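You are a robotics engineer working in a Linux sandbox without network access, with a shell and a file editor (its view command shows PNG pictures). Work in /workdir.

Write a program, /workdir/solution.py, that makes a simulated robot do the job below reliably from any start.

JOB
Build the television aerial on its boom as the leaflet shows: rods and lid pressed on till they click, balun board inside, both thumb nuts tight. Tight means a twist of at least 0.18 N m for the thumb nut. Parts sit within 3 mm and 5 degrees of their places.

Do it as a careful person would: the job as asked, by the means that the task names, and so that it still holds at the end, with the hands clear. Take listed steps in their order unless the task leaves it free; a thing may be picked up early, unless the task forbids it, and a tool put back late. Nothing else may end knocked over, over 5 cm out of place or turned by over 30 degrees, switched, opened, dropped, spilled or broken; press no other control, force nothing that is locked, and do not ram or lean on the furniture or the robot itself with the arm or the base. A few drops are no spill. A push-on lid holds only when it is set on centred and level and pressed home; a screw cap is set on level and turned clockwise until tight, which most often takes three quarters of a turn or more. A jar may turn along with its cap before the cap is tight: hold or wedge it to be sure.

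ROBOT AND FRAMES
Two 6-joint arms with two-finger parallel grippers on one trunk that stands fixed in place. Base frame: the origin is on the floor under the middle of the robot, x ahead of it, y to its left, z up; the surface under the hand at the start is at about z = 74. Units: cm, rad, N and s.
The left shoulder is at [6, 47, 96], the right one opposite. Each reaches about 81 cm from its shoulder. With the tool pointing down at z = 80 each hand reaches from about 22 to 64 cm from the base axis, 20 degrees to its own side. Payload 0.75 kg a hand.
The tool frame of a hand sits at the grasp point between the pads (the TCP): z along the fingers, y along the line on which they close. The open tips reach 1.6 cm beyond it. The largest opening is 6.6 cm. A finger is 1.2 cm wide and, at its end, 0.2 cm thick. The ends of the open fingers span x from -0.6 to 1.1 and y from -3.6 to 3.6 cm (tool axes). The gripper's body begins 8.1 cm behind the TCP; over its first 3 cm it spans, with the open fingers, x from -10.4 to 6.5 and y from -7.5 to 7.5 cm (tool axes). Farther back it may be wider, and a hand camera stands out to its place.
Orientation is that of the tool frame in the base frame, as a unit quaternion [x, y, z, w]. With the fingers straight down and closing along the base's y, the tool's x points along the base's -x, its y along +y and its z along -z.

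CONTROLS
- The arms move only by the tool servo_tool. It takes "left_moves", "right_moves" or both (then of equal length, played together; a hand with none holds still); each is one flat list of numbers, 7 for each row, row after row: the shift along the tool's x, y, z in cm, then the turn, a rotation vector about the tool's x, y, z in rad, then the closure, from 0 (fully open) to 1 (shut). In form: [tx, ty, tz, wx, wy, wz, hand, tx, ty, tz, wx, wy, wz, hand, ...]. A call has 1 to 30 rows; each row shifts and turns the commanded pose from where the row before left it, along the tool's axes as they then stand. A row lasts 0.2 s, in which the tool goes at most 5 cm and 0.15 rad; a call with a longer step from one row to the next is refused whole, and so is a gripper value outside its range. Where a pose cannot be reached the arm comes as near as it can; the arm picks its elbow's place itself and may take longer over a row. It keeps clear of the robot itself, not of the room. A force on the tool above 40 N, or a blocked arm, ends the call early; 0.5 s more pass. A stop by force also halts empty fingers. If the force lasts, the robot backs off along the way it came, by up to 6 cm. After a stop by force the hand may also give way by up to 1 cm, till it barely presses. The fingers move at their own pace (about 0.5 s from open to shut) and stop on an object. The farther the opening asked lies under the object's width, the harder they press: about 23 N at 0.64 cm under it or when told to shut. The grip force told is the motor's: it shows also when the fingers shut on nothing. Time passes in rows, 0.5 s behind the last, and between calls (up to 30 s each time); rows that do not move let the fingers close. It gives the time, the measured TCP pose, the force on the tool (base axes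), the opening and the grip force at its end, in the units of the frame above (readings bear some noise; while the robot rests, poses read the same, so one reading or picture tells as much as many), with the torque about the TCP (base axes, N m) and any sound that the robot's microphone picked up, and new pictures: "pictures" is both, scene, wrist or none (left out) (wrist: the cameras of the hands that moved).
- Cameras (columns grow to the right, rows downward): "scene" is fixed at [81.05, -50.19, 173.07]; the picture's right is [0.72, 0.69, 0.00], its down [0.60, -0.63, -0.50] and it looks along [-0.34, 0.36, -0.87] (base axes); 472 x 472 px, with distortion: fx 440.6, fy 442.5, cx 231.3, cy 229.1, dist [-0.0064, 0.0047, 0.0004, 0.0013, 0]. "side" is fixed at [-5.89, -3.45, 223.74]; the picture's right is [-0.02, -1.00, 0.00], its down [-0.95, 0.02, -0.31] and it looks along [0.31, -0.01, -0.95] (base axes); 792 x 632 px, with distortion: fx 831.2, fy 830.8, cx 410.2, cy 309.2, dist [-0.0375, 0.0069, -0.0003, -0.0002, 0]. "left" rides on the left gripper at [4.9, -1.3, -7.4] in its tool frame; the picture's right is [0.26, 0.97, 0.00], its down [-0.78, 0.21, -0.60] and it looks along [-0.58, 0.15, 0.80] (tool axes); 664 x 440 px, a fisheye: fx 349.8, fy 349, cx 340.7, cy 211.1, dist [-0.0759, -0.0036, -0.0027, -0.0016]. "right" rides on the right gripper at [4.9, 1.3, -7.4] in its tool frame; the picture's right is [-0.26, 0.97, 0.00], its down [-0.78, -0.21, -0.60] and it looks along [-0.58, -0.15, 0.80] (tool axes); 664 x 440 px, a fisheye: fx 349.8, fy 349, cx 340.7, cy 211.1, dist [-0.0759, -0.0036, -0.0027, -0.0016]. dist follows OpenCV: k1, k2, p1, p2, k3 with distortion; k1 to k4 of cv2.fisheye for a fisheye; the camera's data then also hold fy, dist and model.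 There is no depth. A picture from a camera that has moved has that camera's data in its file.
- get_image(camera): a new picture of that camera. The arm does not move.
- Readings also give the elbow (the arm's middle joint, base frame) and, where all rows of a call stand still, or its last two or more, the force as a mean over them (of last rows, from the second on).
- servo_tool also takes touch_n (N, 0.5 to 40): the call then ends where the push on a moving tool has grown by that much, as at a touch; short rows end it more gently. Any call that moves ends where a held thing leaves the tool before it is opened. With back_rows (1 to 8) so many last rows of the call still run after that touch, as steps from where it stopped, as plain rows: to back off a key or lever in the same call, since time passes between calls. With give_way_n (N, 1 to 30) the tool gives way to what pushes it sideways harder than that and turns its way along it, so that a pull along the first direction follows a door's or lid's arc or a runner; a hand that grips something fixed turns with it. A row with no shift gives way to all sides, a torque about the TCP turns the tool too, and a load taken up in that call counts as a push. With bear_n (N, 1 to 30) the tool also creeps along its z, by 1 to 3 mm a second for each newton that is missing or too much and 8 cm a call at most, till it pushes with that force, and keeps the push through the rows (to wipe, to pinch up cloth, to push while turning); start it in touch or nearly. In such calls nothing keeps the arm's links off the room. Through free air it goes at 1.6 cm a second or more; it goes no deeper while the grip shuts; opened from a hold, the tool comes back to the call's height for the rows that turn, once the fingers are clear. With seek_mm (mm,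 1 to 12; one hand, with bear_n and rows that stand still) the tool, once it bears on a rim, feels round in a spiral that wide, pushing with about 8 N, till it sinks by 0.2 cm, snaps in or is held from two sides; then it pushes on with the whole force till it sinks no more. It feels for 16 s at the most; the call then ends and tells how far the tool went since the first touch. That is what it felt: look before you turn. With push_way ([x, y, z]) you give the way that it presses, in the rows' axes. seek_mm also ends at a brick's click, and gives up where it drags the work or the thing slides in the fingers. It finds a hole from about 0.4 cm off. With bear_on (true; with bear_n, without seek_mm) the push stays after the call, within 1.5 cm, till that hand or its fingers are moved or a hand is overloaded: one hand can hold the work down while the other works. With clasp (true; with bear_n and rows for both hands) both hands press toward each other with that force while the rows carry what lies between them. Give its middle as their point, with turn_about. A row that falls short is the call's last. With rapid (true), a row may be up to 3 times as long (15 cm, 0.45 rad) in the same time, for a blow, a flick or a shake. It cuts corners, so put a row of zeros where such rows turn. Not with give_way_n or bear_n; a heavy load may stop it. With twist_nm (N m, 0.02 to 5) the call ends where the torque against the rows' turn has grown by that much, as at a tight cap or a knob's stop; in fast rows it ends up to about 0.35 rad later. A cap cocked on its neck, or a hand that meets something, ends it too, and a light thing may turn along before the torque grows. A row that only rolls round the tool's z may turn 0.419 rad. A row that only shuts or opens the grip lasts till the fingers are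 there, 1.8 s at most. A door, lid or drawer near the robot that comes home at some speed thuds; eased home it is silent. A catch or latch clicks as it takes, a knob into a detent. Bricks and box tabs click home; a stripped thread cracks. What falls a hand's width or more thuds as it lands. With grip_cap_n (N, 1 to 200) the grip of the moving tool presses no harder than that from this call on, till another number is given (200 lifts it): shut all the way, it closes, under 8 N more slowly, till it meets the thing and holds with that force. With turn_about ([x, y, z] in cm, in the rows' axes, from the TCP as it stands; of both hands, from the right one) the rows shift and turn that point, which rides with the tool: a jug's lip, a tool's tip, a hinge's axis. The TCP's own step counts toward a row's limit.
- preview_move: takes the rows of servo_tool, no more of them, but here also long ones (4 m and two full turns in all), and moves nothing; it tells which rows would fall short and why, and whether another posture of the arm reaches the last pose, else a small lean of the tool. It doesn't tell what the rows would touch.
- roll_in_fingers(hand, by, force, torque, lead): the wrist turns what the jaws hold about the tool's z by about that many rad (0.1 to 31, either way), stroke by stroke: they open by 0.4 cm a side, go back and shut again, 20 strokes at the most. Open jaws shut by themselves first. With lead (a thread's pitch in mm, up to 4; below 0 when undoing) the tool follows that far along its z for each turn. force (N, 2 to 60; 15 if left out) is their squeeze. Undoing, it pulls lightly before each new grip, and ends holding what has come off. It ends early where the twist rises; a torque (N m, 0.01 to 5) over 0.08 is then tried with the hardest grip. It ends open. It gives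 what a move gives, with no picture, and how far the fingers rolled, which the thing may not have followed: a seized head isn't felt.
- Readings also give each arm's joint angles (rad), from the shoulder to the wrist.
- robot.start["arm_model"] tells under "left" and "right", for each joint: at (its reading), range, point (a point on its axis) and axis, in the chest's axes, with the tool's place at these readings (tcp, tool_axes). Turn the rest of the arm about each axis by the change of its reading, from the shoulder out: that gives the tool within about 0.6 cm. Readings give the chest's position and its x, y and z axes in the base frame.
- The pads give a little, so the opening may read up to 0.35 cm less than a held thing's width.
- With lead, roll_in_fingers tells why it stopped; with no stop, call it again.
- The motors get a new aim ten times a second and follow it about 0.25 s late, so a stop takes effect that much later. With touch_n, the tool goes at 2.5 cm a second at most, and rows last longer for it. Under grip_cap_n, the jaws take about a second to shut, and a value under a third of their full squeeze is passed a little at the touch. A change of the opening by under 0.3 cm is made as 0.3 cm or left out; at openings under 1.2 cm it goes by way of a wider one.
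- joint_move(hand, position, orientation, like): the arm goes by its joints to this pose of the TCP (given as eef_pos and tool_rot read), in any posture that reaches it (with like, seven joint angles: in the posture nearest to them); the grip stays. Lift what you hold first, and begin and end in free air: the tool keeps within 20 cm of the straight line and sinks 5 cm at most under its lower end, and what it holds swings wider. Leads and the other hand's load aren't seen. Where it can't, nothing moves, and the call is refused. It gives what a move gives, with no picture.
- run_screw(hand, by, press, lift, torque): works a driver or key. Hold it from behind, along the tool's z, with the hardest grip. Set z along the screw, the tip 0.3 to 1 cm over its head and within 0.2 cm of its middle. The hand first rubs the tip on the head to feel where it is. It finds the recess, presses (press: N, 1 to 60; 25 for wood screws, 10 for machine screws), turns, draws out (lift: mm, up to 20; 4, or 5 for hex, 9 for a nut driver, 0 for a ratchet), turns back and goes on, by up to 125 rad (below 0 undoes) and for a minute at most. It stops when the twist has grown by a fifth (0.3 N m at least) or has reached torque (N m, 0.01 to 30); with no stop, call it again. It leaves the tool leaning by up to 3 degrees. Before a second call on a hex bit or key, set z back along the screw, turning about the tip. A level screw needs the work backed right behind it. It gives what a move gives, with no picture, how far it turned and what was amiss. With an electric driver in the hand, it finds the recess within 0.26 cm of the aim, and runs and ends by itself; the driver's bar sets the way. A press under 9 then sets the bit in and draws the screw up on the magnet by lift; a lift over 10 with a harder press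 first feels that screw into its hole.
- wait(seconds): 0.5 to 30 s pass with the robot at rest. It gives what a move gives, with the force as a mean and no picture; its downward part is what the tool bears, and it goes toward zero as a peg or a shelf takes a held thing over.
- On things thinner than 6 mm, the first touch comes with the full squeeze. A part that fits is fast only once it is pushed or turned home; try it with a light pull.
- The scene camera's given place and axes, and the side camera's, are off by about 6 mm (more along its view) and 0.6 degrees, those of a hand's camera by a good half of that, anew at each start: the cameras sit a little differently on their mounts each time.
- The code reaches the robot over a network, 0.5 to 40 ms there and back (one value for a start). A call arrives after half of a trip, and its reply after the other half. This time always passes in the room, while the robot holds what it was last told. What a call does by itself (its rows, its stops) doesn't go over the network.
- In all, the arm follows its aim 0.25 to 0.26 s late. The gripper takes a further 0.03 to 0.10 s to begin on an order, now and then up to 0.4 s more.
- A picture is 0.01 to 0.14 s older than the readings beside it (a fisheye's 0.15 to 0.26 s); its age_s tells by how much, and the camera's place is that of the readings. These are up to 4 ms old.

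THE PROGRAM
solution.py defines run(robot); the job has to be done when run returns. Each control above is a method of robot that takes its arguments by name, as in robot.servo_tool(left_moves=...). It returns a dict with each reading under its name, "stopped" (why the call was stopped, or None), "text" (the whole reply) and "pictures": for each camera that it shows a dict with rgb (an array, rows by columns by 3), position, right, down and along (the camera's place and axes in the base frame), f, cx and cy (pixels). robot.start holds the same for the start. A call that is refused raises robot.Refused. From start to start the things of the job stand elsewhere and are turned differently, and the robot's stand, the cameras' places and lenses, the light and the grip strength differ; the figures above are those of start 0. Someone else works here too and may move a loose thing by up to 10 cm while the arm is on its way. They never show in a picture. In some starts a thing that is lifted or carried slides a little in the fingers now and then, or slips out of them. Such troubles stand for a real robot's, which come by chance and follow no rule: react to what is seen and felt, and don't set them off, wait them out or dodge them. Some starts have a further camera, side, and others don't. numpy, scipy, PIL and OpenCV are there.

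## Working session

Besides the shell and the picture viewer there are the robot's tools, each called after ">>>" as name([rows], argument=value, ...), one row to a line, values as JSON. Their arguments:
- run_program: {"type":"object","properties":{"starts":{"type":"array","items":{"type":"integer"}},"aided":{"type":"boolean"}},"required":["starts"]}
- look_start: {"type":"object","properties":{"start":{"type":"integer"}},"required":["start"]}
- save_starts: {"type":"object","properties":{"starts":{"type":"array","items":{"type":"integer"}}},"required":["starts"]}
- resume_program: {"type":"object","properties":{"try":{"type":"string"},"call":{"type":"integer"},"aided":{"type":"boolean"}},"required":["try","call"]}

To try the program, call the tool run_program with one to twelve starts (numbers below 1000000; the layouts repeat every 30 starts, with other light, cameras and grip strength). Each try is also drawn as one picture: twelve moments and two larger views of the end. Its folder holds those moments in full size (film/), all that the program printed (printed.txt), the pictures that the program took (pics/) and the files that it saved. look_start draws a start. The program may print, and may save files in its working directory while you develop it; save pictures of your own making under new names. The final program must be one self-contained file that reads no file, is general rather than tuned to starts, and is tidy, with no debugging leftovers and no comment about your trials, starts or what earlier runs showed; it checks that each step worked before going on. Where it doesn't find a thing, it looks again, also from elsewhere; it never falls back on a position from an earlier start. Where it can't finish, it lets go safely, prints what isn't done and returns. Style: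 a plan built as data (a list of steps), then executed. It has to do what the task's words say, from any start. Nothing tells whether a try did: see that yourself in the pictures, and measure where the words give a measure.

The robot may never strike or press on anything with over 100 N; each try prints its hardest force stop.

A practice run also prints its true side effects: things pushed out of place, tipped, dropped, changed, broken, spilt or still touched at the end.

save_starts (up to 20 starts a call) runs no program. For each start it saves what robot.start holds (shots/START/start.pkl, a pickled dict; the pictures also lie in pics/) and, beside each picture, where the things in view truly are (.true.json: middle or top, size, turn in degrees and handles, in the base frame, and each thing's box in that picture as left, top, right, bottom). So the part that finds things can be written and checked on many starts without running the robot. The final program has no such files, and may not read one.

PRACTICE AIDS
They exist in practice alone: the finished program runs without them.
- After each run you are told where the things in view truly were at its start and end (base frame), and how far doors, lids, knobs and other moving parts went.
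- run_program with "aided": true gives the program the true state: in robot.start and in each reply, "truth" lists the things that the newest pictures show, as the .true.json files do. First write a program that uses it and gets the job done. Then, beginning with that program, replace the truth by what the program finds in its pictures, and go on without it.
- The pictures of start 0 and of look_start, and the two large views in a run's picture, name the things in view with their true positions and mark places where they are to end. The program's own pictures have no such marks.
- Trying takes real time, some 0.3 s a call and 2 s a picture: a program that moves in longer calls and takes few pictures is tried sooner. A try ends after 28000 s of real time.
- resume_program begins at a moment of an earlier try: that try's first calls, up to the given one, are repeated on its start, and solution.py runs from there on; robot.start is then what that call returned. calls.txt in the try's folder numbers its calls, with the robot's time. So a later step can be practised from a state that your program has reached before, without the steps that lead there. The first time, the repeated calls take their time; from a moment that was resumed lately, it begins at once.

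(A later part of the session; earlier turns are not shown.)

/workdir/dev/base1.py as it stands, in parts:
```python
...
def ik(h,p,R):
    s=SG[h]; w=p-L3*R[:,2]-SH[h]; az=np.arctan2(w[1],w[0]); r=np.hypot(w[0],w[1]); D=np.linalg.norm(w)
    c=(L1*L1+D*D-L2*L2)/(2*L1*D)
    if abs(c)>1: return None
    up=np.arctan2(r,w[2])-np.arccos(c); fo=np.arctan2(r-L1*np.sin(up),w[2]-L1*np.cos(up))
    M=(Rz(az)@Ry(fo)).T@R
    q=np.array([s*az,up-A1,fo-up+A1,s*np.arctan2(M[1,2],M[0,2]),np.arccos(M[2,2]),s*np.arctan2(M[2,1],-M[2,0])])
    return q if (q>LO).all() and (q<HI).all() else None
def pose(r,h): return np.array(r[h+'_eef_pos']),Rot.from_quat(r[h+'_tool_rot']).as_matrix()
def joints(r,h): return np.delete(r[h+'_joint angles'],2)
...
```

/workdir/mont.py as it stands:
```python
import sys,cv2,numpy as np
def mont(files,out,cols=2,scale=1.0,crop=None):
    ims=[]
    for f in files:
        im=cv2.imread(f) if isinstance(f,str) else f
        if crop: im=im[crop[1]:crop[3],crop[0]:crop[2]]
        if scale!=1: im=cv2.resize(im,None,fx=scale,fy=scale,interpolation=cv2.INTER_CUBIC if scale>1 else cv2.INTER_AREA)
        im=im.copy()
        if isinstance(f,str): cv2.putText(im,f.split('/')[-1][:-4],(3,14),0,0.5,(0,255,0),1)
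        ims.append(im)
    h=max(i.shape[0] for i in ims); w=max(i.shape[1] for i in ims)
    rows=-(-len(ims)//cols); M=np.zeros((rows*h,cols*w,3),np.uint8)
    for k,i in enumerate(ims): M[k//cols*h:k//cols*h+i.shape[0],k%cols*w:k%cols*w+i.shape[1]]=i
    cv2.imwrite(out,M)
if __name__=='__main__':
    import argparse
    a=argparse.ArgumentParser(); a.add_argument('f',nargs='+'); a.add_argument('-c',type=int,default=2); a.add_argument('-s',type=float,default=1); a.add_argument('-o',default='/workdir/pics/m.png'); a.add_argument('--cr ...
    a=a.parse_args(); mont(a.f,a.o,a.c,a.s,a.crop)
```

View /workdir/start0/pics/000_scene.png

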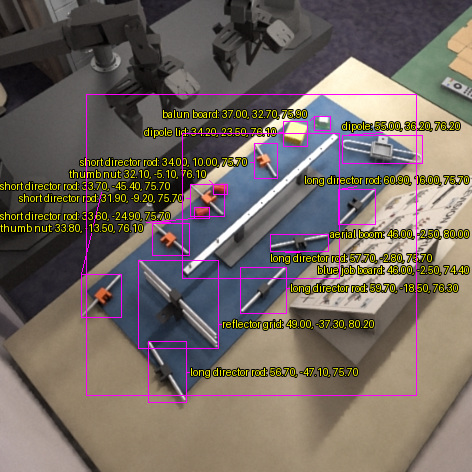

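View /workdir/start0/pics/000_side.png

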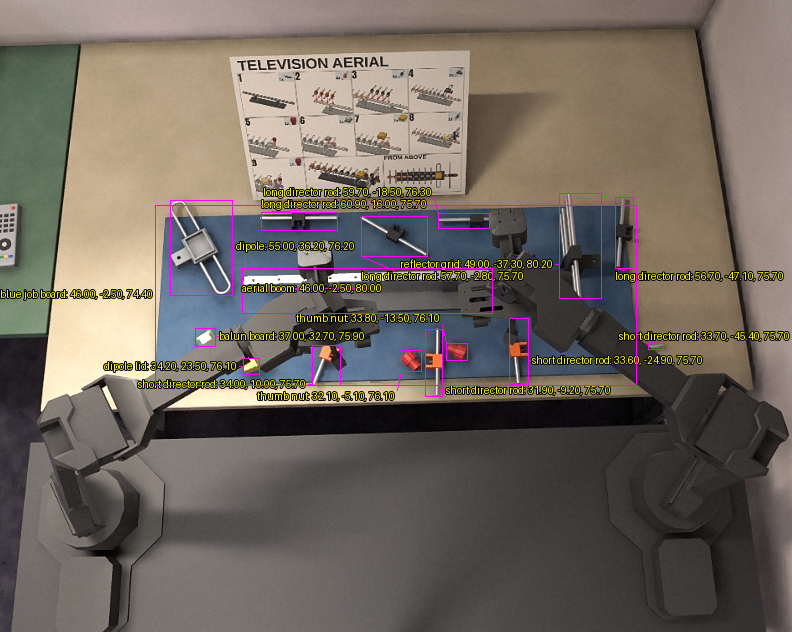

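```bash
cd /workdir && export OMP_NUM_THREADS=1 && cat > /tmp/a.py <<'E'
exec(open('/workdir/dev/base1.py').read())
L=pickle.load(open('/workdir/runs/006_start0/log.pkl','rb'))
h='left'
for i,e in enumerate(L):
    r=e['r']; qc=ik(h,*e['cmd'][h]); q=joints(r,h)
    if i<52 or i>95: print(i,e['tag'],round(r['t'],1),'q',np.round(q*1000).astype(int),'q-qc',np.round((q-qc)*1000).astype(int),'F',r[h+'_ft_force'],r[h+'_wrist_torque'])
print(L[-4]['r']['text']); print(L[1]['r'].keys()); print(L[0]['r'].keys())
E
python3 /tmp/a.py
```

```text
0 start 0.0 q [1061  339 1124    0 1702 1058] q-qc [ 0  3 -5  0  4  1] F [-0.5, -0.3, -1.4] [-0.01, -0.04, 0.0]
1 a 2.4 q [ 672  321 1593    7 1220  672] q-qc [ 1 -6 -9  7  7  1] F [0.6, -0.2, 1.5] [0.03, 0.02, 0.04]
2 creep 4.1 q [ 672  323 1593    7 1220  672] q-qc [ 1 -4 -9  7  7  1] F [0.4, -1.6, 1.3] [0.05, 0.06, 0.02]
3 creep 5.8 q [ 672  323 1593    7 1220  672] q-qc [ 1 -4 -9  7  7  1] F [-1.4, -0.8, 1.4] [0.02, -0.01, 0.05]
4 creep 7.6 q [ 672  323 1595    7 1220  672] q-qc [ 1 -4 -7  7  7  1] F [0.0, 0.0, 0.4] [-0.01, 0.07, 0.03]
5 creep 9.3 q [ 672  323 1595    7 1220  672] q-qc [ 1 -4 -7  7  7  1] F [-0.3, -0.5, 1.6] [0.02, 0.05, 0.04]
6 step 10.0 q [ 672  326 1595    7 1220  670] q-qc [ 4 -6  1  7  5  2] F [-1.9, 0.7, 1.0] [0.04, 0.05, 0.08]
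7 step 10.8 q [ 672  330 1595    7 1220  668] q-qc [ 7 -7  8  7  2  3] F [-3.2, 2.0, 0.7] [0.0, -0.01, 0.07]
8 step 11.5 q [ 667  337 1585    7 1223  665] q-qc [ 4 -5  6  7  2  2] F [-4.0, 2.4, -0.8] [-0.03, -0.01, 0.03]
9 step 12.2 q [ 665  340 1578    7 1227  661] q-qc [ 5 -7  7  7  3  1] F [-4.1, 1.7, -1.0] [0.03, -0.02, 0.01]
10 step 13.0 q [ 661  347 1569    7 1229  658] q-qc [ 4 -5  5  7  3  1] F [-4.1, 2.6, -0.5] [-0.01, -0.05, 0.05]
11 step 13.7 q [ 660  351 1566    7 1229  656] q-qc [ 6 -6 10  7  0  2] F [-3.9, 1.6, -0.5] [0.0, -0.03, 0.05]
12 step 14.4 q [ 656  358 1553    7 1234  654] q-qc [ 4 -4  5  7  2  2] F [-5.0, 3.1, 0.0] [0.03, -0.07, 0.04]
13 step 15.2 q [ 656  358 1552    7 1234  654] q-qc [ 2  1 -4  7  5  0] F [0.3, -0.1, -0.6] [0.03, 0.0, -0.01]
14 step 16.1 q [ 656  358 1553    7 1232  654] q-qc [ -1   6 -11   7   6  -3] F [1.5, -1.5, 0.2] [0.02, 0.02, -0.02]
15 step 16.9 q [ 656  358 1564    7 1229  654] q-qc [-4 11 -7  7  5 -6] F [3.2, -2.4, -0.2] [0.03, -0.01, -0.01]
16 step 17.6 q [ 656  358 1567    7 1225  654] q-qc [ -7  16 -12   7   4  -9] F [3.5, -3.0, -0.3] [0.03, 0.03, -0.03]
17 step 18.3 q [ 660  356 1576    7 1223  658] q-qc [ -5  19 -11   7   5  -7] F [4.0, -3.8, -0.4] [0.02, 0.04, -0.03]
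18 step 19.1 q [ 661  351 1587    7 1218  661] q-qc [-7 19 -7  7  3 -7] F [4.8, -2.3, -0.7] [0.04, 0.01, -0.06]
19 step 19.8 q [ 665  346 1592    7 1218  663] q-qc [ -6  19 -10   7   5  -8] F [5.0, -3.3, 0.0] [0.01, 0.01, -0.02]
20 step 20.5 q [ 667  340 1602    7 1213  667] q-qc [-7 18 -7  7  3 -7] F [4.8, -2.2, 0.0] [0.05, 0.04, -0.04]
21 step 21.3 q [ 667  333 1611    7 1211  667] q-qc [-10  16  -6   7   3 -10] F [4.7, -2.2, -0.3] [0.05, 0.02, -0.06]
22 step 22.0 q [ 672  330 1616    7 1208  672] q-qc [-8 17 -8  7  3 -8] F [5.2, -2.8, -0.5] [0.06, 0.01, -0.08]
23 step 22.8 q [ 674  325 1625    7 1204  675] q-qc [-9 17 -6  7  2 -8] F [3.5, -2.9, -0.9] [0.03, 0.04, -0.07]
24 step 23.5 q [ 677  321 1630    7 1203  677] q-qc [-9 18 -9  7  3 -9] F [4.4, -3.6, 0.6] [0.04, 0.04, -0.07]
25 step 24.2 q [ 681  318 1635    7 1201  681] q-qc [ -8  20 -11   7   4  -8] F [4.3, -3.0, 0.0] [0.06, 0.04, -0.01]
26 step 25.0 q [ 684  311 1644    7 1201  684] q-qc [-8 17 -9  7  6 -8] F [4.1, -3.2, -0.7] [0.02, 0.03, -0.06]
27 step 25.7 q [ 674  316 1614    7 1213  672] q-qc [ 6 -7  6  7  2  4] F [-4.0, 2.3, -0.7] [-0.03, 0.01, 0.05]
28 step 26.4 q [ 670  316 1613    7 1213  668] q-qc [ 6 -3 -1  7  4  4] F [-1.4, 1.1, -0.1] [0.03, 0.03, 0.07]
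29 step 27.2 q [ 667  318 1613    7 1213  663] q-qc [ 7  2 -6  7  6  3] F [-0.9, -0.4, 0.7] [0.07, -0.02, 0.03]
30 step 27.9 q [ 663  318 1616    7 1210  660] q-qc [ 6  6 -9  7  5  3] F [2.6, -1.2, 0.8] [0.08, 0.04, 0.01]
31 step 28.6 q [ 658  318 1621    9 1208  656] q-qc [  5  10 -10   9   5   3] F [2.7, -2.0, 0.4] [0.04, 0.03, 0.02]
32 step 29.4 q [ 654  316 1628    9 1204  653] q-qc [ 5 12 -9  9  3  4] F [2.8, -3.4, -0.6] [0.06, 0.04, 0.05]
33 step 30.1 q [ 651  316 1635    9 1203  649] q-qc [ 6 15 -7  9  4  4] F [4.3, -3.4, -0.8] [0.01, 0.04, 0.04]
34 step 30.9 q [ 651  316 1635    9 1203  649] q-qc [ 2 12 -2  9  2  0] F [0.0, -1.7, -1.4] [-0.05, -0.03, 0.02]
35 step 31.6 q [ 651  316 1635    9 1204  649] q-qc [-2  8  4  9  1 -4] F [-1.5, 1.5, -1.2] [0.02, -0.03, 0.0]
36 step 32.3 q [ 651  316 1634    9 1206  649] q-qc [-6  4  9  9  1 -8] F [-2.2, 1.3, -1.2] [-0.01, -0.01, -0.06]
37 step 33.0 q [ 654  316 1627    9 1210  654] q-qc [-6  0  8  9  3 -6] F [-2.5, 2.0, -0.8] [-0.03, -0.04, -0.06]
38 step 33.8 q [ 658  316 1623    9 1211  656] q-qc [-6 -3  9  9  2 -8] F [-1.6, 3.2, -0.3] [-0.06, -0.05, -0.09]
39 step 34.5 q [ 661  316 1613    9 1216  660] q-qc [-7 -7  5  9  5 -8] F [-3.0, 3.3, 0.0] [-0.01, -0.02, -0.05]
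40 step 35.3 q [ 663  319 1607    9 1216  663] q-qc [-8 -8  5  9  3 -8] F [-3.6, 3.0, -0.7] [0.01, -0.05, -0.06]
41 step 36.0 q [ 668  323 1604    9 1216  667] q-qc [-7 -8  8  9  1 -8] F [-3.3, 3.5, -1.5] [-0.04, -0.05, -0.02]
42 step 36.7 q [ 672  330 1595    9 1222  672] q-qc [-6 -5  5  9  5 -6] F [-4.2, 2.6, -0.1] [-0.01, 0.0, -0.04]
43 step 37.5 q [ 674  335 1587    9 1223  675] q-qc [-8 -4  3  9  4 -7] F [-2.8, 3.2, -1.0] [-0.04, -0.04, -0.03]
44 step 38.2 q [ 679  335 1585    9 1225  679] q-qc [-6 -8  7  9  4 -6] F [-3.5, 2.9, -1.2] [-0.03, -0.03, -0.05]
45 step 38.9 q [ 684  339 1580    9 1227  684] q-qc [-5 -8  9  9  3 -5] F [-3.4, 3.5, 0.0] [-0.01, -0.02, -0.07]
46 step 39.7 q [ 686  344 1574    9 1229  686] q-qc [-6 -7  9  9  3 -6] F [-2.6, 3.3, -0.7] [0.03, -0.02, -0.08]
47 step 40.5 q [ 688  347 1569    9 1229  688] q-qc [-8 -8 10  9  1 -8] F [-3.5, 3.6, -0.5] [-0.03, -0.05, -0.05]
48 step 41.2 q [ 675  344 1587    9 1225  675] q-qc [  4  19 -11   9   6   4] F [3.9, -4.2, -0.2] [0.03, 0.04, 0.05]
49 step 42.0 q [ 675  342 1588    9 1227  674] q-qc [ 4 20 -7  9  3  3] F [2.8, -2.6, -0.2] [0.0, -0.05, 0.02]
50 step 42.7 q [ 675  339 1588    9 1230  674] q-qc [ 4 19 -3  9  0  3] F [2.4, -2.4, -0.4] [-0.03, -0.04, 0.07]
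51 step 43.5 q [ 675  337 1588    9 1237  674] q-qc [ 4 19  1  9  1  3] F [1.3, -1.9, -2.3] [-0.02, -0.03, 0.06]
96 t3 84.8 q [ 557  290 1709  154  925  538] q-qc [ -5  16  -2  16   4 -14] F [1.9, -0.7, -1.0] [0.02, -0.04, -0.04]
97 t4 85.7 q [ 560  290 1709  152  922  543] q-qc [-6 14  0  8  0 -4] F [3.3, -1.1, 0.0] [0.0, 0.02, -0.02]
98 t5 86.7 q [ 560  290 1710  161  922  538] q-qc [-7 12  3 11 -5  0] F [3.2, -1.0, -0.8] [0.03, 0.01, 0.05]
99 t0 88.0 q [ 770  333 1606  -47 1335  873] q-qc [-5 -3  5  7 -6 -7] F [-2.3, 2.8, -0.2] [-0.03, 0.0, -0.02]
100 t1 88.9 q [ 770  337 1599  -54 1346  876] q-qc [-9 -5  8  7 -2 -8] F [-2.4, 4.4, 0.6] [-0.06, -0.02, -0.05]
101 t2 89.9 q [ 775  339 1595  -54 1346  880] q-qc [-8 -5  4  7  2 -7] F [-2.7, 4.2, -0.9] [-0.04, -0.01, -0.03]
102 t3 90.8 q [ 775  339 1595  -54 1340  880] q-qc [-7 -3 -1  7  3 -7] F [-0.7, 0.8, 0.2] [0.01, 0.02, -0.02]
103 t4 91.7 q [ 775  339 1597  -54 1333  880] q-qc [-6 -3 -3  7 -5 -5] F [0.8, 0.3, 0.4] [0.0, 0.01, -0.03]
104 t5 92.7 q [ 775  339 1597  -54 1339  880] q-qc [-6 -3 -5  7 -6 -3] F [1.0, -0.8, 1.3] [-0.01, -0.02, -0.02]
105 pre 95.6 q [ 237  363 2089   24  682  216] q-qc [  6   1 -18  24   9 -15] F [0.3, -0.3, 0.8] [0.02, 0.01, 0.07]
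106 press 97.0 q [ 236  387 2094   26  653  216] q-qc [  5  -2 -15  26  10 -15] F [0.3, -1.6, 1.4] [0.05, 0.06, 0.04]
107 press 98.3 q [ 236  403 2096   26  639  216] q-qc [  5   0 -14  26  11 -15] F [0.7, -0.5, 2.1] [0.05, 0.03, 0.01]
108 press 99.6 q [ 236  414 2100   26  621  216] q-qc [  5  -3 -10  26   7 -15] F [-0.3, 0.2, 1.7] [0.0, 0.03, 0.0]
109 press 101.0 q [ 236  424 2101   28  609  216] q-qc [  5  -8  -9  28   9 -15] F [0.4, 0.6, 6.1] [0.04, 0.12, -0.02]
110 press 102.5 q [ 241  424 2103   31  602  215] q-qc [ 10 -37  -7  31  31 -16] F [-0.2, -1.0, 1.5] [-0.02, 0.05, -0.01]
111 press 103.6 q [ 246  417 2115   14  581  250] q-qc [ 15 -73   7  14  37  19] F [-0.8, -0.1, 0.7] [0.0, 0.0, 0.03]
112 press 104.5 q [ 246  417 2114   16  588  227] q-qc [  15 -103    9   16   71   -4] F [-1.0, 0.4, 0.9] [0.0, -0.06, 0.05]
113 press 105.5 q [ 248  415 2121   12  578  230] q-qc [  17 -135   20   12   88   -1] F [-1.7, 0.5, 3.5] [0.03, 0.0, 0.02]
114 press 106.5 q [ 248  412 2128   10  564  248] q-qc [  17 -169   32   10   99   17] F [-1.7, -0.2, 0.5] [0.0, -0.05, 0.06]
115 press 107.4 q [ 248  412 2126   12  571  225] q-qc [  17 -108   21   12   54   -6] F [-1.1, 0.6, 4.7] [0.0, -0.01, 0.03]
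116 press 109.0 q [ 248  422 2105    9  604  230] q-qc [ 17 -39  -5   9  33  -1] F [0.3, -0.6, 0.7] [0.04, 0.06, 0.02]
117 press 110.3 q [ 234  417 2107    5  621  227] q-qc [ 3 14 -3  5 -7 -4] F [2.7, -0.4, -2.6] [-0.02, -0.01, 0.06]
118 press 111.7 q [ 232  377 2107    5  668  227] q-qc [ 1 15  0  5 -5 -4] F [1.4, -0.9, -2.2] [-0.01, -0.07, -0.02]
119 touch 113.6 q [ 234  422 2107    2  600  227] q-qc [  3  60   0   2 -73  -4] F [1.3, -0.2, 1.8] [0.01, -0.05, -0.02]
120 after 114.7 q [ 234  422 2107    2  600  227] q-qc [  3  60   0   2 -73  -4] F [3.2, -1.8, 1.5] [0.01, 0.05, 0.02]
121 bear 120.3 q [ 234  421 2110    2  592  227] q-qc [  3  59   3   2 -81  -4] F [-6.9, 0.6, 20.6] [0.03, 0.32, -0.01]
122 after 121.5 q [ 234  421 2110    2  590  227] q-qc [  3  59   3   2 -83  -4] F [-6.7, 0.8, 21.5] [-0.01, 0.19, -0.02]
123 after 122.4 q [ 234  407 2107    2  637  227] q-qc [  3  45   0   2 -36  -4] F [2.5, -1.2, -2.5] [-0.01, -0.03, 0.07]
124 after 123.4 q [ 234  353 2107    2  695  227] q-qc [ 3 -9  0  2 22 -4] F [1.9, -0.7, -2.7] [0.01, -0.03, 0.03]
t: 120.3
left_eef_pos: [40.32, 38.86, 76.4]
left_tool_rot: [0.003, 1.0, -0.003, 0.01]
left_ft_force: [-6.9, 0.6, 20.6]
left_mean force: [-6.32, 0.9, 20.65]
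left_wrist_torque: [0.03, 0.32, -0.01]
left_width: 0.0
left_grip_force: 0.0
left_joint angles: [0.234, 0.421, 0.0, 2.11, 0.002, 0.592, 0.227]
left_elbow: [23.21, 42.91, 121.0]
right_eef_pos: [29.34, -19.69, 110.92]
right_tool_rot: [-0.002, 1.0, -0.008, -0.007]
right_ft_force: [0.3, 0.3, -0.5]
right_mean force: [0.05, -0.04, -0.1]
right_wrist_torque: [0.0, -0.02, 0.0]
right_width: 6.6
right_grip_force: 0.1
right_joint angles: [0.864, 0.026, 0.0, 1.374, 0.0, 1.761, 0.859]
right_elbow: [10.39, -41.89, 125.8]
left joints allow a turn about the tool's z of: [3.316, -2.793]
chest position: [-0.06, -0.03, 95.98]
chest axes: [[1.0, 0.0, 0.0005], [0.0, 1.0, 0.0003], [-0.0005, -0.0003, 1.0]]
stops so far: 7, the hardest at 61 N
dict_keys(['stopped', 'text', 't', 'left_eef_pos', 'left_tool_rot', 'left_ft_force', 'left_mean force', 'left_wrist_torque', 'left_width', 'left_grip_force', 'left_joint angles', 'left_elbow', 'right_eef_pos', 'right_tool_rot', 'right_ft_force', 'right_mean force', 'right_wrist_torque', 'right_width', 'right_grip_force', 'right_joint angles', 'right_elbow', "left joints allow a turn about the tool's z of", 'chest position', 'chest axes', 'pictures'])
dict_keys(['stopped', 'text', 't', 'left_eef_pos', 'left_tool_rot', 'left_ft_force', 'left_wrist_torque', 'left_width', 'left_grip_force', 'left_joint angles', 'left_elbow', 'right_eef_pos', 'right_tool_rot', 'right_ft_force', 'right_wrist_torque', 'right_width', 'right_grip_force', 'right_joint angles', 'right_elbow', 'chest position', 'chest axes', 'pictures', 'arm_model'])
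```

```bash
cd /workdir && export OMP_NUM_THREADS=1 && cat > /tmp/a.py <<'E'
exec(open('/workdir/dev/base1.py').read())
L=pickle.load(open('/workdir/runs/006_start0/log.pkl','rb'))
h='left'
for i,e in enumerate(L[:24]):
    r=e['r']; q=joints(r,h); p,R=pose(r,h); qi=ik(h,p,R)
    C=np.array(r['chest axes']).T; c=np.array(r['chest position'])
    q2=ik(h,C.T@(p-c)+[0,0,96],C.T@R)
    print(i,np.round((qi-q)*1000,1),np.round((q2-q)*1000,1),r['chest position'],r[h+'_eef_pos'],r[h+'_tool_rot'])
import pprint; pprint.pprint(L[0]['r']['arm_model']['left'],width=200)
print({k:(v if k!='rgb' else v.shape) for k,v in L[0]['r']['pictures']['left'].items()})
E
python3 /tmp/a.py
```

```text
0 [ 0.4 -3.2  4.9 -0.1 -4.5 -0.6] [-0.1 -3.1  4.  -0.1 -3.7 -1.1] [-0.02, -0.01, 95.98] [27.93, 7.74, 105.56] [0.002, 1.0, 0.009, -0.005]
1 [ 0.9 -0.6  1.3 -3.  -1.2  3.5] [ 0.4 -0.5  0.5 -3.  -0.5  3.1] [-0.02, -0.01, 95.98] [40.01, 19.8, 92.5] [-0.002, 1.0, -0.004, 0.002]
2 [ 0.1 -1.9  1.3 -1.7 -0.3  2.3] [-0.4 -1.8  0.5 -1.7  0.4  1.8] [-0.02, -0.01, 95.98] [40.0, 19.82, 92.47] [-0.002, 1.0, -0.004, 0.001]
3 [-0.  -2.7  4.2 -1.7 -2.5  2.1] [-0.5 -2.6  3.4 -1.7 -1.8  1.7] [-0.02, -0.01, 95.98] [39.97, 19.85, 92.42] [-0.002, 1.0, -0.004, 0.001]
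4 [-0.6 -1.8  1.9 -0.3 -1.5  1.1] [-1.1 -1.7  1.1 -0.3 -0.8  0.6] [-0.02, -0.01, 95.98] [39.96, 19.86, 92.39] [-0.002, 1.0, -0.004, 0.0]
5 [-1.  -1.8  3.1 -0.3 -2.6  0.7] [-1.5 -1.8  2.3 -0.3 -1.9  0.2] [-0.02, -0.01, 95.98] [39.96, 19.88, 92.36] [-0.002, 1.0, -0.004, 0.0]
6 [-0.3 -1.2  2.9 -0.7 -3.2  1.5] [-0.8 -1.2  2.  -0.7 -2.4  1. ] [-0.02, -0.01, 95.98] [39.95, 19.86, 92.21] [-0.001, 1.0, -0.003, -0.001]
7 [-0.8 -1.4  3.   0.3 -2.8  0.6] [-1.3 -1.4  2.2  0.3 -2.   0.2] [-0.02, -0.01, 95.98] [39.93, 19.88, 92.04] [0.0, 1.0, -0.002, -0.003]
8 [ 0.5 -2.4  2.7  0.3 -1.4 -0.1] [-0.  -2.4  1.8  0.3 -0.6 -0.5] [-0.02, -0.01, 95.98] [40.19, 19.88, 92.07] [0.0, 1.0, -0.002, -0.003]
9 [ 0.3 -1.8  3.9  0.3 -3.3  1.8] [-0.1 -1.7  3.1  0.3 -2.6  1.4] [-0.02, -0.01, 95.98] [40.34, 19.88, 92.07] [0.0, 1.0, -0.002, -0.003]
10 [ 0.3 -2.5  3.9  0.3 -2.5  0.9] [-0.1 -2.4  3.1  0.3 -1.8  0.4] [-0.02, -0.01, 95.98] [40.6, 19.9, 92.05] [0.0, 1.0, -0.002, -0.003]
11 [ 0.5 -2.4  2.4  0.3 -2.   2.1] [ 0.1 -2.4  1.5  0.3 -1.3  1.6] [-0.02, -0.01, 95.98] [40.71, 19.86, 92.0] [0.0, 1.0, -0.002, -0.003]
12 [ 1.2 -2.6  2.5  0.2 -1.   0.8] [ 0.7 -2.5  1.6  0.2 -0.2  0.3] [-0.02, -0.01, 95.98] [40.99, 19.83, 92.06] [0.0, 1.0, -0.002, -0.003]
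13 [ 0.9 -2.1  2.7  0.2 -0.7  0.5] [ 0.4 -2.   1.9  0.2  0.   0. ] [-0.02, -0.01, 95.98] [41.01, 19.83, 92.06] [0.0, 1.0, -0.002, -0.003]
14 [ 0.7 -1.8  2.7  0.2  0.   0.3] [ 0.3 -1.7  1.9  0.2  0.8 -0.1] [-0.02, -0.01, 95.98] [41.01, 19.84, 92.02] [0.0, 1.0, -0.002, -0.003]
15 [ 0.  -2.8  2.5  1.2 -2.4 -0.7] [-0.4 -2.7  1.6  1.2 -1.6 -1.2] [-0.02, -0.01, 95.98] [40.85, 19.98, 91.76] [0.0, 1.0, -0.001, -0.005]
16 [ 1.5 -2.9  4.2 -0.5 -1.8  3.2] [ 1.  -2.8  3.4 -0.5 -1.1  2.8] [-0.02, -0.01, 95.98] [40.77, 20.0, 91.63] [-0.001, 1.0, 0.0, -0.005]
17 [-0.3 -1.1  2.3 -1.2 -1.1  3.7] [-0.8 -1.   1.5 -1.2 -0.4  3.2] [-0.02, -0.01, 95.98] [40.57, 20.05, 91.44] [-0.002, 1.0, 0.002, -0.007]
18 [ 1.5 -1.5  1.6 -1.2 -1.   3.5] [ 1.1 -1.4  0.8 -1.2 -0.3  3. ] [-0.02, -0.01, 95.98] [40.34, 20.07, 91.39] [-0.002, 1.0, 0.002, -0.007]
19 [-0.2 -1.5  1.2 -1.1 -0.7  3.7] [-0.7 -1.4  0.4 -1.1  0.1  3.3] [-0.02, -0.01, 95.98] [40.18, 20.07, 91.48] [-0.002, 1.0, 0.002, -0.007]
20 [ 0.4 -1.9  3.  -1.1 -1.1  2.3] [-0.  -1.8  2.2 -1.1 -0.3  1.8] [-0.02, -0.01, 95.98] [39.93, 20.12, 91.43] [-0.002, 1.0, 0.002, -0.007]
21 [ 0.7 -1.2  1.6 -1.1 -0.4  2.6] [ 0.3 -1.1  0.8 -1.1  0.3  2.2] [-0.02, -0.01, 95.98] [39.78, 20.22, 91.49] [-0.002, 1.0, 0.002, -0.007]
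22 [ 0.9 -0.6  1.4 -1.   0.2  2.8] [ 0.5 -0.5  0.6 -1.   0.9  2.3] [-0.02, -0.01, 95.98] [39.57, 20.1, 91.46] [-0.002, 1.0, 0.002, -0.007]
23 [ 1.1 -1.7  1.5 -0.9  1.2  1.9] [ 0.6 -1.6  0.8 -1.   1.9  1.4] [-0.02, -0.01, 95.98] [39.36, 20.15, 91.47] [-0.002, 1.0, 0.002, -0.007]
{'at': [1.06133, 0.33912, 0.0, 1.12434, 0.00052, 1.701, 1.05767],
 'axis': [[0.0, 0.0, -1.0], [0.873, 0.4877, 0.0], [0.0, 0.0, 0.0], [0.873, 0.4877, 0.0], [-0.4849, 0.868, -0.1071], [0.8731, 0.4876, -0.0006], [0.0117, -0.0197, 0.9997]],
 'point': [[6.0, 47.0, -4.8], [6.0, 47.0, 0.0], [6.0, 47.0, 0.0], [13.61, 33.38, 26.31], [23.3, 16.02, 28.45], [28.15, 7.34, 29.52], [28.03, 7.55, 19.05]],
 'range': [[-3.05433, 3.05433], [-1.81514, 1.22173], [0.0, 0.0], [0.03491, 3.10669], [-3.05433, 3.05433], [-1.8326, 2.19911], [-3.05433, 3.05433]],
 'slides': [False, False, False, False, False, False, False],
 'tcp': [27.93, 7.74, 9.55],
 'tool_axes': [[-0.9999, 0.0029, 0.011], [0.0031, 0.9998, 0.0197], [-0.0109, 0.0197, -0.9997]]}
{'position': array([ 23.22,   6.31, 113.01]), 'right': array([-0.2525,  0.9673,  0.0221]), 'down': array([0.7831, 0.1909, 0.5918]), 'along': array([ 0.5682,  0.1668, -0.8058]), 'f': 349.8, 'cx': 340.7, 'cy': 211.1, 'fy': 349.0, 'dist': array([-0.0759, -0.0036, -0.0027, -0.0016]), 'model': 'fisheye', 'age_s': 0.176, 'rgb': (440, 664, 3)}
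```

```bash
cd /workdir && python3 mont.py $(for i in 0 1 2 3 4 5 6 7 8 9 10 11; do echo shots/$i/pics/*scene.png; done) -c 4 -s 0.85; ls shots/1/pics
```

```text
000_left.json
000_left.png
000_left.true.json
000_right.json
000_right.png
000_right.true.json
000_scene.json
000_scene.png
000_scene.true.json
000_side.json
000_side.png
000_side.true.json
```

View /workdir/pics/m.png

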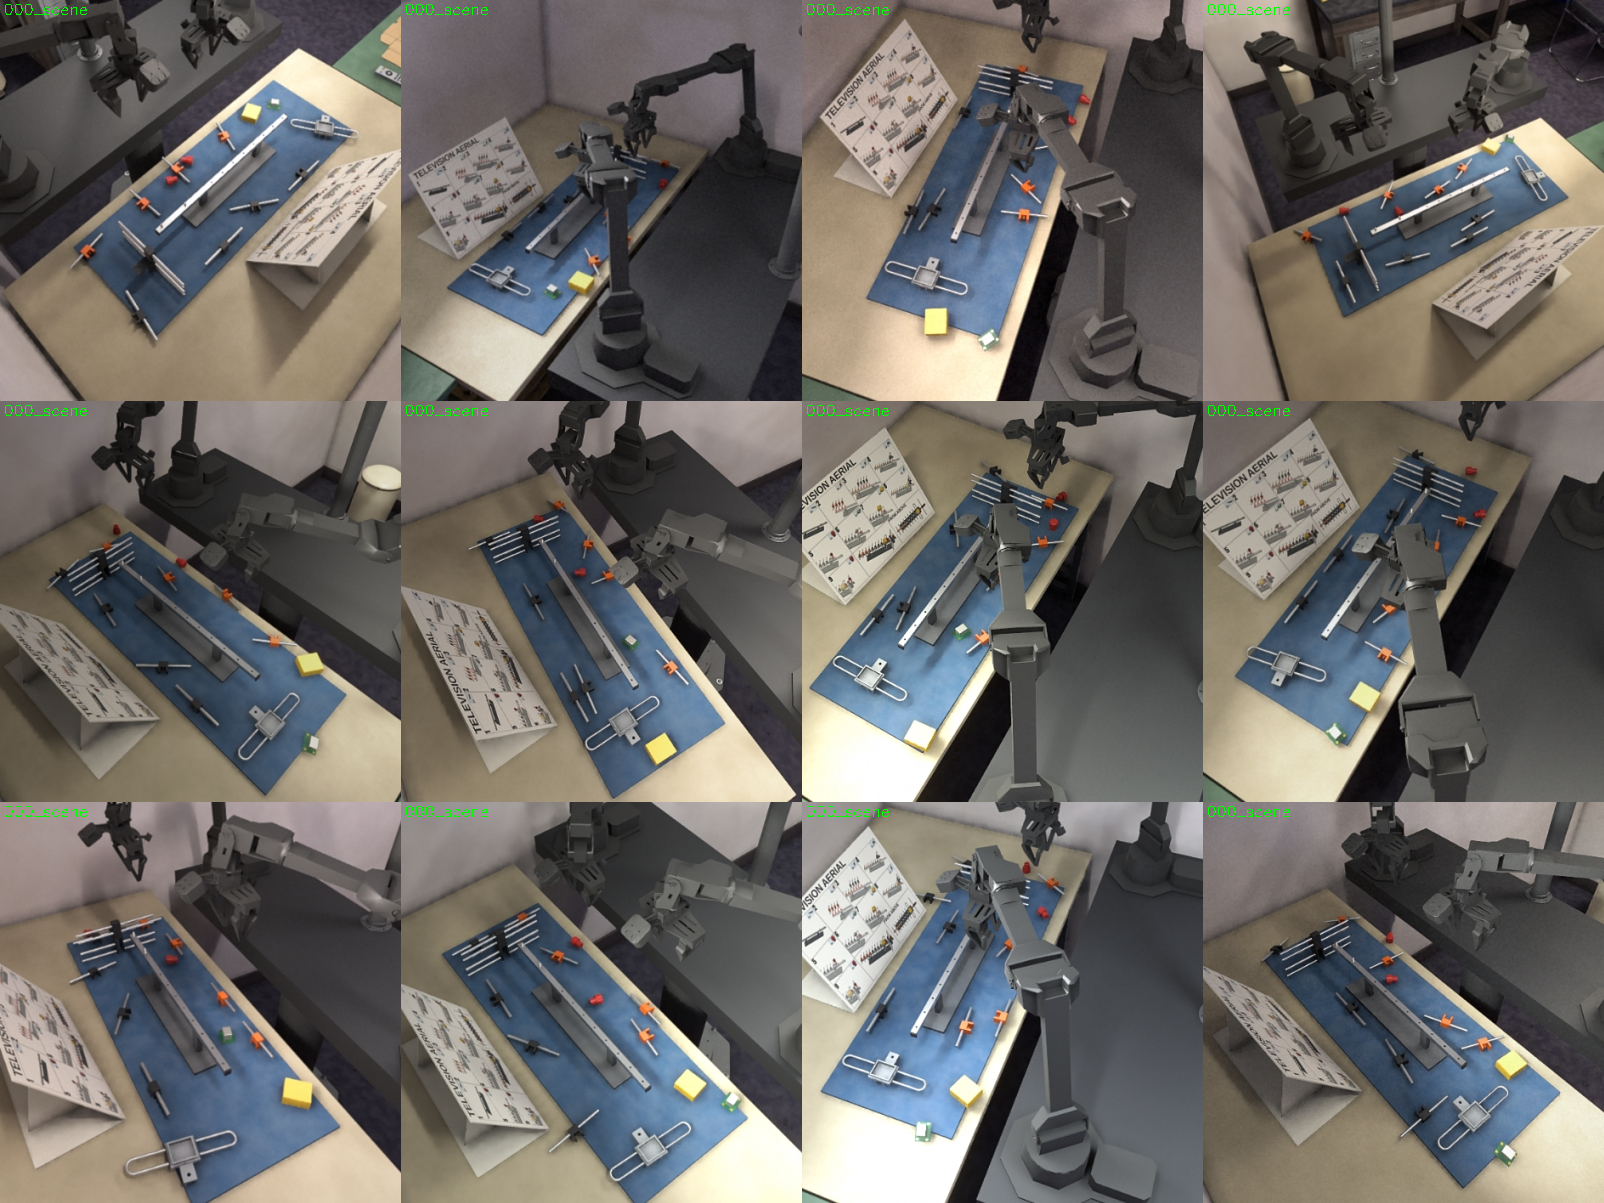

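```bash
cd /workdir
cat > src/a_geom.py <<'E'
import itertools
from collections import namedtuple

import cv2
import numpy as np
from scipy.spatial import ConvexHull
from scipy.spatial.transform import Rotation

# ------------------------------------------------------------------ geometry
# Units are cm, rad and N. A pose is a 4 x 4 matrix; most helpers also take stacks of them.

X, Y, Z = np.eye(3)
DEG = np.pi / 180


def unit(v):
    v = np.asarray(v, float)
    return v / np.maximum(np.linalg.norm(v, axis=-1, keepdims=True), 1e-12)


def norm(v):
    return np.linalg.norm(v, axis=-1)


def ramp(x, a, b):
    """Goes from 0 at a to 1 at b."""
    return np.clip((x - a) / (b - a), 0, 1)


def rot(w):
    w = np.asarray(w, float)
    return Rotation.from_rotvec(w.reshape(-1, 3)).as_matrix().reshape(w.shape + (3,))


def rotvec(R):
    return Rotation.from_matrix(R.reshape(-1, 3, 3)).as_rotvec().reshape(R.shape[:-1])


def pose(p=(0, 0, 0), R=np.eye(3)):
    T = np.zeros(np.broadcast_shapes(np.shape(p)[:-1], np.shape(R)[:-2]) + (4, 4))
    T[..., :3, 3], T[..., :3, :3], T[..., 3, 3] = p, R, 1
    return T


def turn(axis, angle):
    return pose(R=rot(np.multiply.outer(angle, axis)))


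def frame(p, y, z):
    """The pose at p with this z axis, and its y axis as near to y as can be."""
    z = unit(z)
    x = unit(np.cross(y, z))
    return pose(p, np.column_stack([x, np.cross(z, x), z]))


def inv(T):
    back = np.swapaxes(T[..., :3, :3], -1, -2)
    return pose(-(back @ T[..., :3, 3:])[..., 0], back)


def carry(T, points):
    """The points, given in the frame T, in the frame that T is given in."""
    points = np.asarray(points, float)
    moved = np.atleast_2d(points) @ np.swapaxes(T[..., :3, :3], -1, -2) + T[..., None, :3, 3]
    return moved[..., 0, :] if points.ndim == 1 else moved


def shifted(T, d):
    return pose(T[..., :3, 3] + d, T[..., :3, :3])


def exp6(d):
    return pose(d[..., :3], rot(d[..., 3:]))


def log6(T):
    return np.concatenate([T[..., :3, 3], rotvec(T[..., :3, :3])], axis=-1)


def gap(A, B):
    """Distance and angle between two poses."""
    d = log6(inv(A) @ B)
    return norm(d[..., :3]), norm(d[..., 3:])


def blend(A, B, t):
    return A @ exp6(np.multiply.outer(t, log6(inv(A) @ B)))


def angle(a, b):
    return np.arccos(np.clip((unit(a) * unit(b)).sum(-1), -1, 1))


def adjoint(T):
    """Takes a small motion in T's frame to the frame that T is given in."""
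    A = np.zeros((6, 6))
    A[:3, :3] = A[3:, 3:] = T[:3, :3]
    A[:3, 3:] = np.cross(T[:3, 3], T[:3, :3].T).T
    return A


def spread(cm, degrees):
    """A pose's covariance, from its doubt along and about its own axes."""
    return np.diag(np.r_[np.ones(3) * cm, np.ones(3) * degrees * DEG] ** 2)
E
cat > src/f_arm.py <<'E'


# ---------------------------------------------------------------------- arms

UPPER_ARM, FOREARM, HAND_LENGTH = np.array([6.0, 0, 30]), 30.0, 19.97
JOINT_LOW = np.array([-2.0, -1.5, 0.5, -2.9, 0.25, -2.95])
JOINT_HIGH = np.array([2.0, 1.2, 2.9, 2.9, 2.12, 2.95])
OPENING = 6.6

# An arm's errors: its stand (shift, turn), its joints' zeros, their give under load, its camera's seat.
STAND, ZEROS, GIVE, SEAT = (slice(6 * k, 6 * k + 6) for k in range(4))
ERROR_SPREAD = np.r_[1.5, 1.5, 0.7, np.r_[0.5, 0.5, 1.0, 1.5, 1.5, 1.5, 4, 4, 4, 0, 0.1, 0.2, 0.6, 0.6, 0] * DEG,
                     0.25, 0.25, 0.25, np.full(3, 0.3 * DEG)]
LEVERS = np.array([50.0, 50, 35, 20, 20, 10])


class Kinematics:
    """An arm's joints and poses, as it reads them and as they truly are."""

    def __init__(self, start, side):
        self.side, self.sign = side, -1 if side == 'left' else 1
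        self.shoulder = np.add(start['chest position'], start['arm_model'][side]['point'][1])
        self.mount = inv(self.read_pose(start)) @ camera_pose(start['pictures'][side])
        self.error, self.doubt = np.zeros(len(ERROR_SPREAD)), np.diag(ERROR_SPREAD ** 2)

    def read_pose(self, reply):
        return pose(reply[self.side + '_eef_pos'], Rotation.from_quat(reply[self.side + '_tool_rot']).as_matrix())

    def links(self, q):
        """The frames after each joint; the last one lies at the grasp point."""
        q = np.moveaxis(q, -1, 0)
        moves = [(self.shoulder, self.sign * Z), (0 * Z, Y), (UPPER_ARM, Y), (FOREARM * Z, self.sign * Z),
                 (0 * Z, Y), (HAND_LENGTH * Z, self.sign * Z)]
        return list(itertools.accumulate((shifted(turn(axis, a), p) for (p, axis), a in zip(moves, q)), np.matmul))

    def forward(self, q):
        return self.links(q)[-1]

    def inverse(self, T):
        """The joints for a pose, elbow up; NaN where it lies out of reach."""
        wrist = T[..., :3, 3] - HAND_LENGTH * T[..., :3, 2] - self.shoulder
        heading, out, up = np.arctan2(wrist[..., 1], wrist[..., 0]), norm(wrist[..., :2]), wrist[..., 2]
        length, crook, far = norm(UPPER_ARM), np.arctan2(UPPER_ARM[0], UPPER_ARM[2]), norm(wrist)
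        cosine = (length ** 2 + far ** 2 - FOREARM ** 2) / (2 * length * far)
        upper = np.arctan2(out, up) - np.arccos(np.minimum(cosine, 1))
        fore = np.arctan2(out - length * np.sin(upper), up - length * np.cos(upper))
        M = (turn(Y, -fore) @ turn(Z, -heading) @ T)[..., :3, :3]
        q = np.stack([self.sign * heading, upper - crook, fore - upper + crook,
                      self.sign * np.arctan2(M[..., 1, 2], M[..., 0, 2]), np.arccos(np.clip(M[..., 2, 2], -1, 1)),
                      self.sign * np.arctan2(M[..., 2, 1], -M[..., 2, 0])], axis=-1)
        return np.where(cosine[..., None] > 1, np.nan, q)

    @staticmethod
    def loads(q):
        """Roughly, the torque of the arm's own weight on each joint (N m)."""
        _, upper, elbow, roll, pitch, _ = np.moveaxis(q, -1, 0)
        lean, hand = np.sin(upper + elbow), 0.66
        across = np.cos(upper + elbow) * np.sin(pitch)
        at_elbow = 3.4 * lean + hand * (lean * np.cos(pitch) + across * np.cos(roll))
        return np.stack([0 * lean, at_elbow + 6.2 * np.sin(upper + 0.2), at_elbow,
                         -hand * lean * np.sin(pitch) * np.sin(roll),
                         hand * (across / np.maximum(np.sin(pitch), 1e-6) * np.sin(pitch)
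                                 + lean * np.cos(roll) * np.cos(pitch)), 0 * lean], axis=-1)

    def stand(self, error):
        return pose(self.shoulder) @ exp6(error[..., STAND]) @ pose(-self.shoulder)

    def tool_at(self, q, error=None):
        """Where the tool truly is when the joints read q."""
        e = self.error if error is None else error
        return self.stand(e) @ self.forward(q + e[..., ZEROS] + e[..., GIVE] * self.loads(q))

    def camera_at(self, q, error=None):
        e = self.error if error is None else error
        return self.tool_at(q, e) @ self.mount @ exp6(e[..., SEAT])

    def joints_for(self, T):
        """The readings at which the tool truly is at T; NaN where that is beyond a joint's range."""
        true = self.inverse(inv(self.stand(self.error)) @ T)
        q = true - self.error[ZEROS]
        q = q - self.error[GIVE] * self.loads(q)
        fits = ((q > JOINT_LOW) & (q < JOINT_HIGH)).all(-1, keepdims=True)
        return np.where(fits, q, np.nan)

    def camera_slope(self, q):
        """How the camera's pose changes with each of the errors."""
        nudged = self.camera_at(q, self.error + 1e-4 * np.eye(len(self.error)))
        return log6(inv(self.camera_at(q)) @ nudged).T / 1e-4

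    def learn(self, slope, expected, seen, left):
        """Kalman step: a pose with this slope and expected covariance was seen off by so much, with what is left."""
        gain = self.doubt @ slope.T @ np.linalg.inv(expected)
        self.error = self.error + gain @ seen
        self.doubt = self.doubt - gain @ (expected - left) @ gain.T


class Arm(Kinematics):
    """Moves an arm whose joints trail their command by friction."""

    def __init__(self, robot, side):
        super().__init__(robot.start, side)
        self.robot, self.closure, self.sounds = robot, 0.0, ''
        self.lag = 1e-3 * np.array([[6.0, 16, 6, 10, 6, 6], [-6, -5, -9, -10, -3, -6]])
        self.take(robot.start)
        self.command = self.q.copy()

    def take(self, reply):
        self.reply, self.q = reply, self.inverse(self.read_pose(reply))
        self.width, self.force = reply[self.side + '_width'], np.array(reply[self.side + '_ft_force'])
        return reply

    @property
    def tool(self):
        return self.tool_at(self.q)

    def play(self, commands, **options):
        """Sends the command through these joint postures, one row each."""
        poses = self.forward(np.vstack([self.command, commands]))
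        rows = np.column_stack([log6(inv(poses[:-1]) @ poses[1:]), np.full(len(commands), self.closure)])
        for first in range(0, len(rows), 30):
            moves = {self.side + '_moves': rows[first:first + 30].ravel().tolist()}
            if self.take(self.robot.servo_tool(**moves, **options))['stopped']:
                self.command = self.q.copy()
                return False
        self.command = np.array(commands[-1])
        return True

    def trailing(self, way):
        """How far the joints rest from their command after moving this way."""
        return np.where(way > 0, self.lag[1], self.lag[0])

    def follow(self, postures, speed=4.5, **options):
        """Goes through the postures (joint readings), easing in and out, with the command ahead by the friction."""
        before, knots = self.q, np.vstack([self.q, postures])
        fine = np.vstack([knots[:1]] + [np.linspace(a, b, 13)[1:] for a, b in zip(knots, knots[1:])])
        poses = self.forward(fine)
        far, turned = gap(poses[:-1], poses[1:])
        along = np.r_[0, np.cumsum(np.maximum(far / speed, turned / 0.13) + 1e-9)]
        count = int(np.ceil(along[-1] + 1.5))
        pace = np.minimum(np.minimum(np.arange(count) + 1, np.arange(count)[::-1] + 0.5) / 2, 1)
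        at = np.cumsum(pace) / pace.sum() * along[-1]
        path = np.column_stack([np.interp(at, along, joint) for joint in fine.T])
        offset, commands = before - self.command, []
        for a, b in zip(np.vstack([before, path]), path):
            moving = np.abs(b - a if norm(b - path[-1]) > 0 and len(commands) else knots[-1] - before) > 0.03 / LEVERS
            offset = np.where(moving, self.trailing(b - a), offset)
            commands.append(b - offset)
        return self.play(self.within_a_row(commands), **options)

    def within_a_row(self, commands):
        """Splits those steps that are longer than a row may be."""
        knots = np.vstack([self.command, commands])
        poses = self.forward(knots)
        far, turned = gap(poses[:-1], poses[1:])
        parts = np.maximum(np.ceil(np.maximum(far / 4.9, turned / 0.145)), 1).astype(int)
        return np.vstack([np.linspace(a, b, n + 1)[1:] for a, b, n in zip(knots, knots[1:], parts)])
E
cat > dev/harness.py <<'E'


# ---- development harness
import pickle, time, io, os
np.set_printoptions(suppress=True, linewidth=200, precision=3)
class Rec:
    """robot proxy that logs every call"""
    def __init__(s, robot):
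        s._r = robot; s.start = robot.start; s.Refused = robot.Refused; s.log = [dict(call='start', args={}, r=robot.start, notes=[])]
    def __getattr__(s, name):
        f = getattr(s._r, name)
        def g(**kw):
            t = time.time(); r = f(**kw); s.log.append(dict(call=name, args=kw, r=r, notes=[], real=time.time() - t)); return r
        return g
    def note(s, **kw): s.log[-1]['notes'].append(kw)
    def save(s):
        L = []
        for e in s.log:
            r = dict(e['r']); 
            if r.get('pictures'): r['pictures'] = {k: dict(p, rgb=cv2.imencode('.png', p['rgb'])[1]) for k, p in r['pictures'].items()}
            L.append(dict(e, r=r))
        pickle.dump(L, open('log.pkl', 'wb'))
E
cat > mk.py <<'E'
#!/usr/bin/env python3
import sys,glob
src=''.join(open(f).read() for f in sorted(glob.glob('/workdir/src/*.py')))
if len(sys.argv)>1:
    src+=open('/workdir/dev/harness.py').read()+'\n'+''.join(open(f).read() for f in sys.argv[1:])
compile(src,'solution.py','exec'); open('/workdir/solution.py','w').write(src); print(len(src.splitlines()),'lines')
E
chmod +x mk.py
cat > dev/lib.py <<'E'
import sys,glob,json; sys.path.append('/workdir')
for _f in sorted(glob.glob('/workdir/src/*.py'))+['/workdir/dev/harness.py']: exec(compile(open(_f).read(),_f,'exec'))
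from mont import mont
def loadlog(run):
    L=pickle.load(open(glob.glob('/workdir/runs/%s*/log.pkl'%run)[0],'rb'))
    for e in L:
        for p in (e['r'].get('pictures') or {}).values():
            if p['rgb'].ndim<3: p['rgb']=cv2.imdecode(p['rgb'],1)
    return L
def loadstart(k): return pickle.load(open('/workdir/shots/%d/start.pkl'%k,'rb'))
def truth(k):
    T={}
    for c in('scene','side','left','right'):
        for t in json.load(open('/workdir/shots/%d/pics/000_%s.true.json'%(k%30,c)))['things']: T[json.dumps({a:b for a,b in t.items() if 'box' not in a},sort_keys=True)]=t
    return list(T.values())
def big(rgb,s=2,g=0.75): return cv2.resize((255*(rgb[:,:,::-1]/255.)**g).astype(np.uint8),None,fx=s,fy=s,interpolation=cv2.INTER_CUBIC)
def dots(im,uv,s,col=(0,255,0),r=6):
    for u in (np.asarray(uv)+0.5)*s-0.5:
        if np.abs(u).max()<5000: cv2.circle(im,(int(round(u[0]*8)),int(round(u[1]*8))),r,col,-1,cv2.LINE_AA,3)
    return im
E
python3 - <<'E'
import json
t=json.load(open('/workdir/shots/0/pics/000_scene.true.json'))
print(t['things'][0]); print(t['things'][5]); print([x['name'] for x in t['things']])
E
```

```text
{'name': 'dipole', 'centre': [55.0, 36.2, 76.2], 'size': [8.2, 22.6, 2.8], 'yaw': 119.0, 'tilt': 0, 'foot_top_z': [74.8, 77.6], 'box': [342, 135, 422, 163]}
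{'name': 'short director rod', 'centre': [33.6, -24.9, 75.7], 'size': [1.8, 12.5, 3.1], 'yaw': 88.0, 'tilt': 90, 'foot_top_z': [74.8, 76.6], 'box': [152, 223, 189, 255]}
['dipole', 'balun board', 'reflector grid', 'short director rod', 'short director rod', 'short director rod', 'short director rod', 'long director rod', 'long director rod', 'long director rod', 'long director rod', 'dipole lid', 'thumb nut', 'thumb nut', 'aerial boom', 'blue job board']
```

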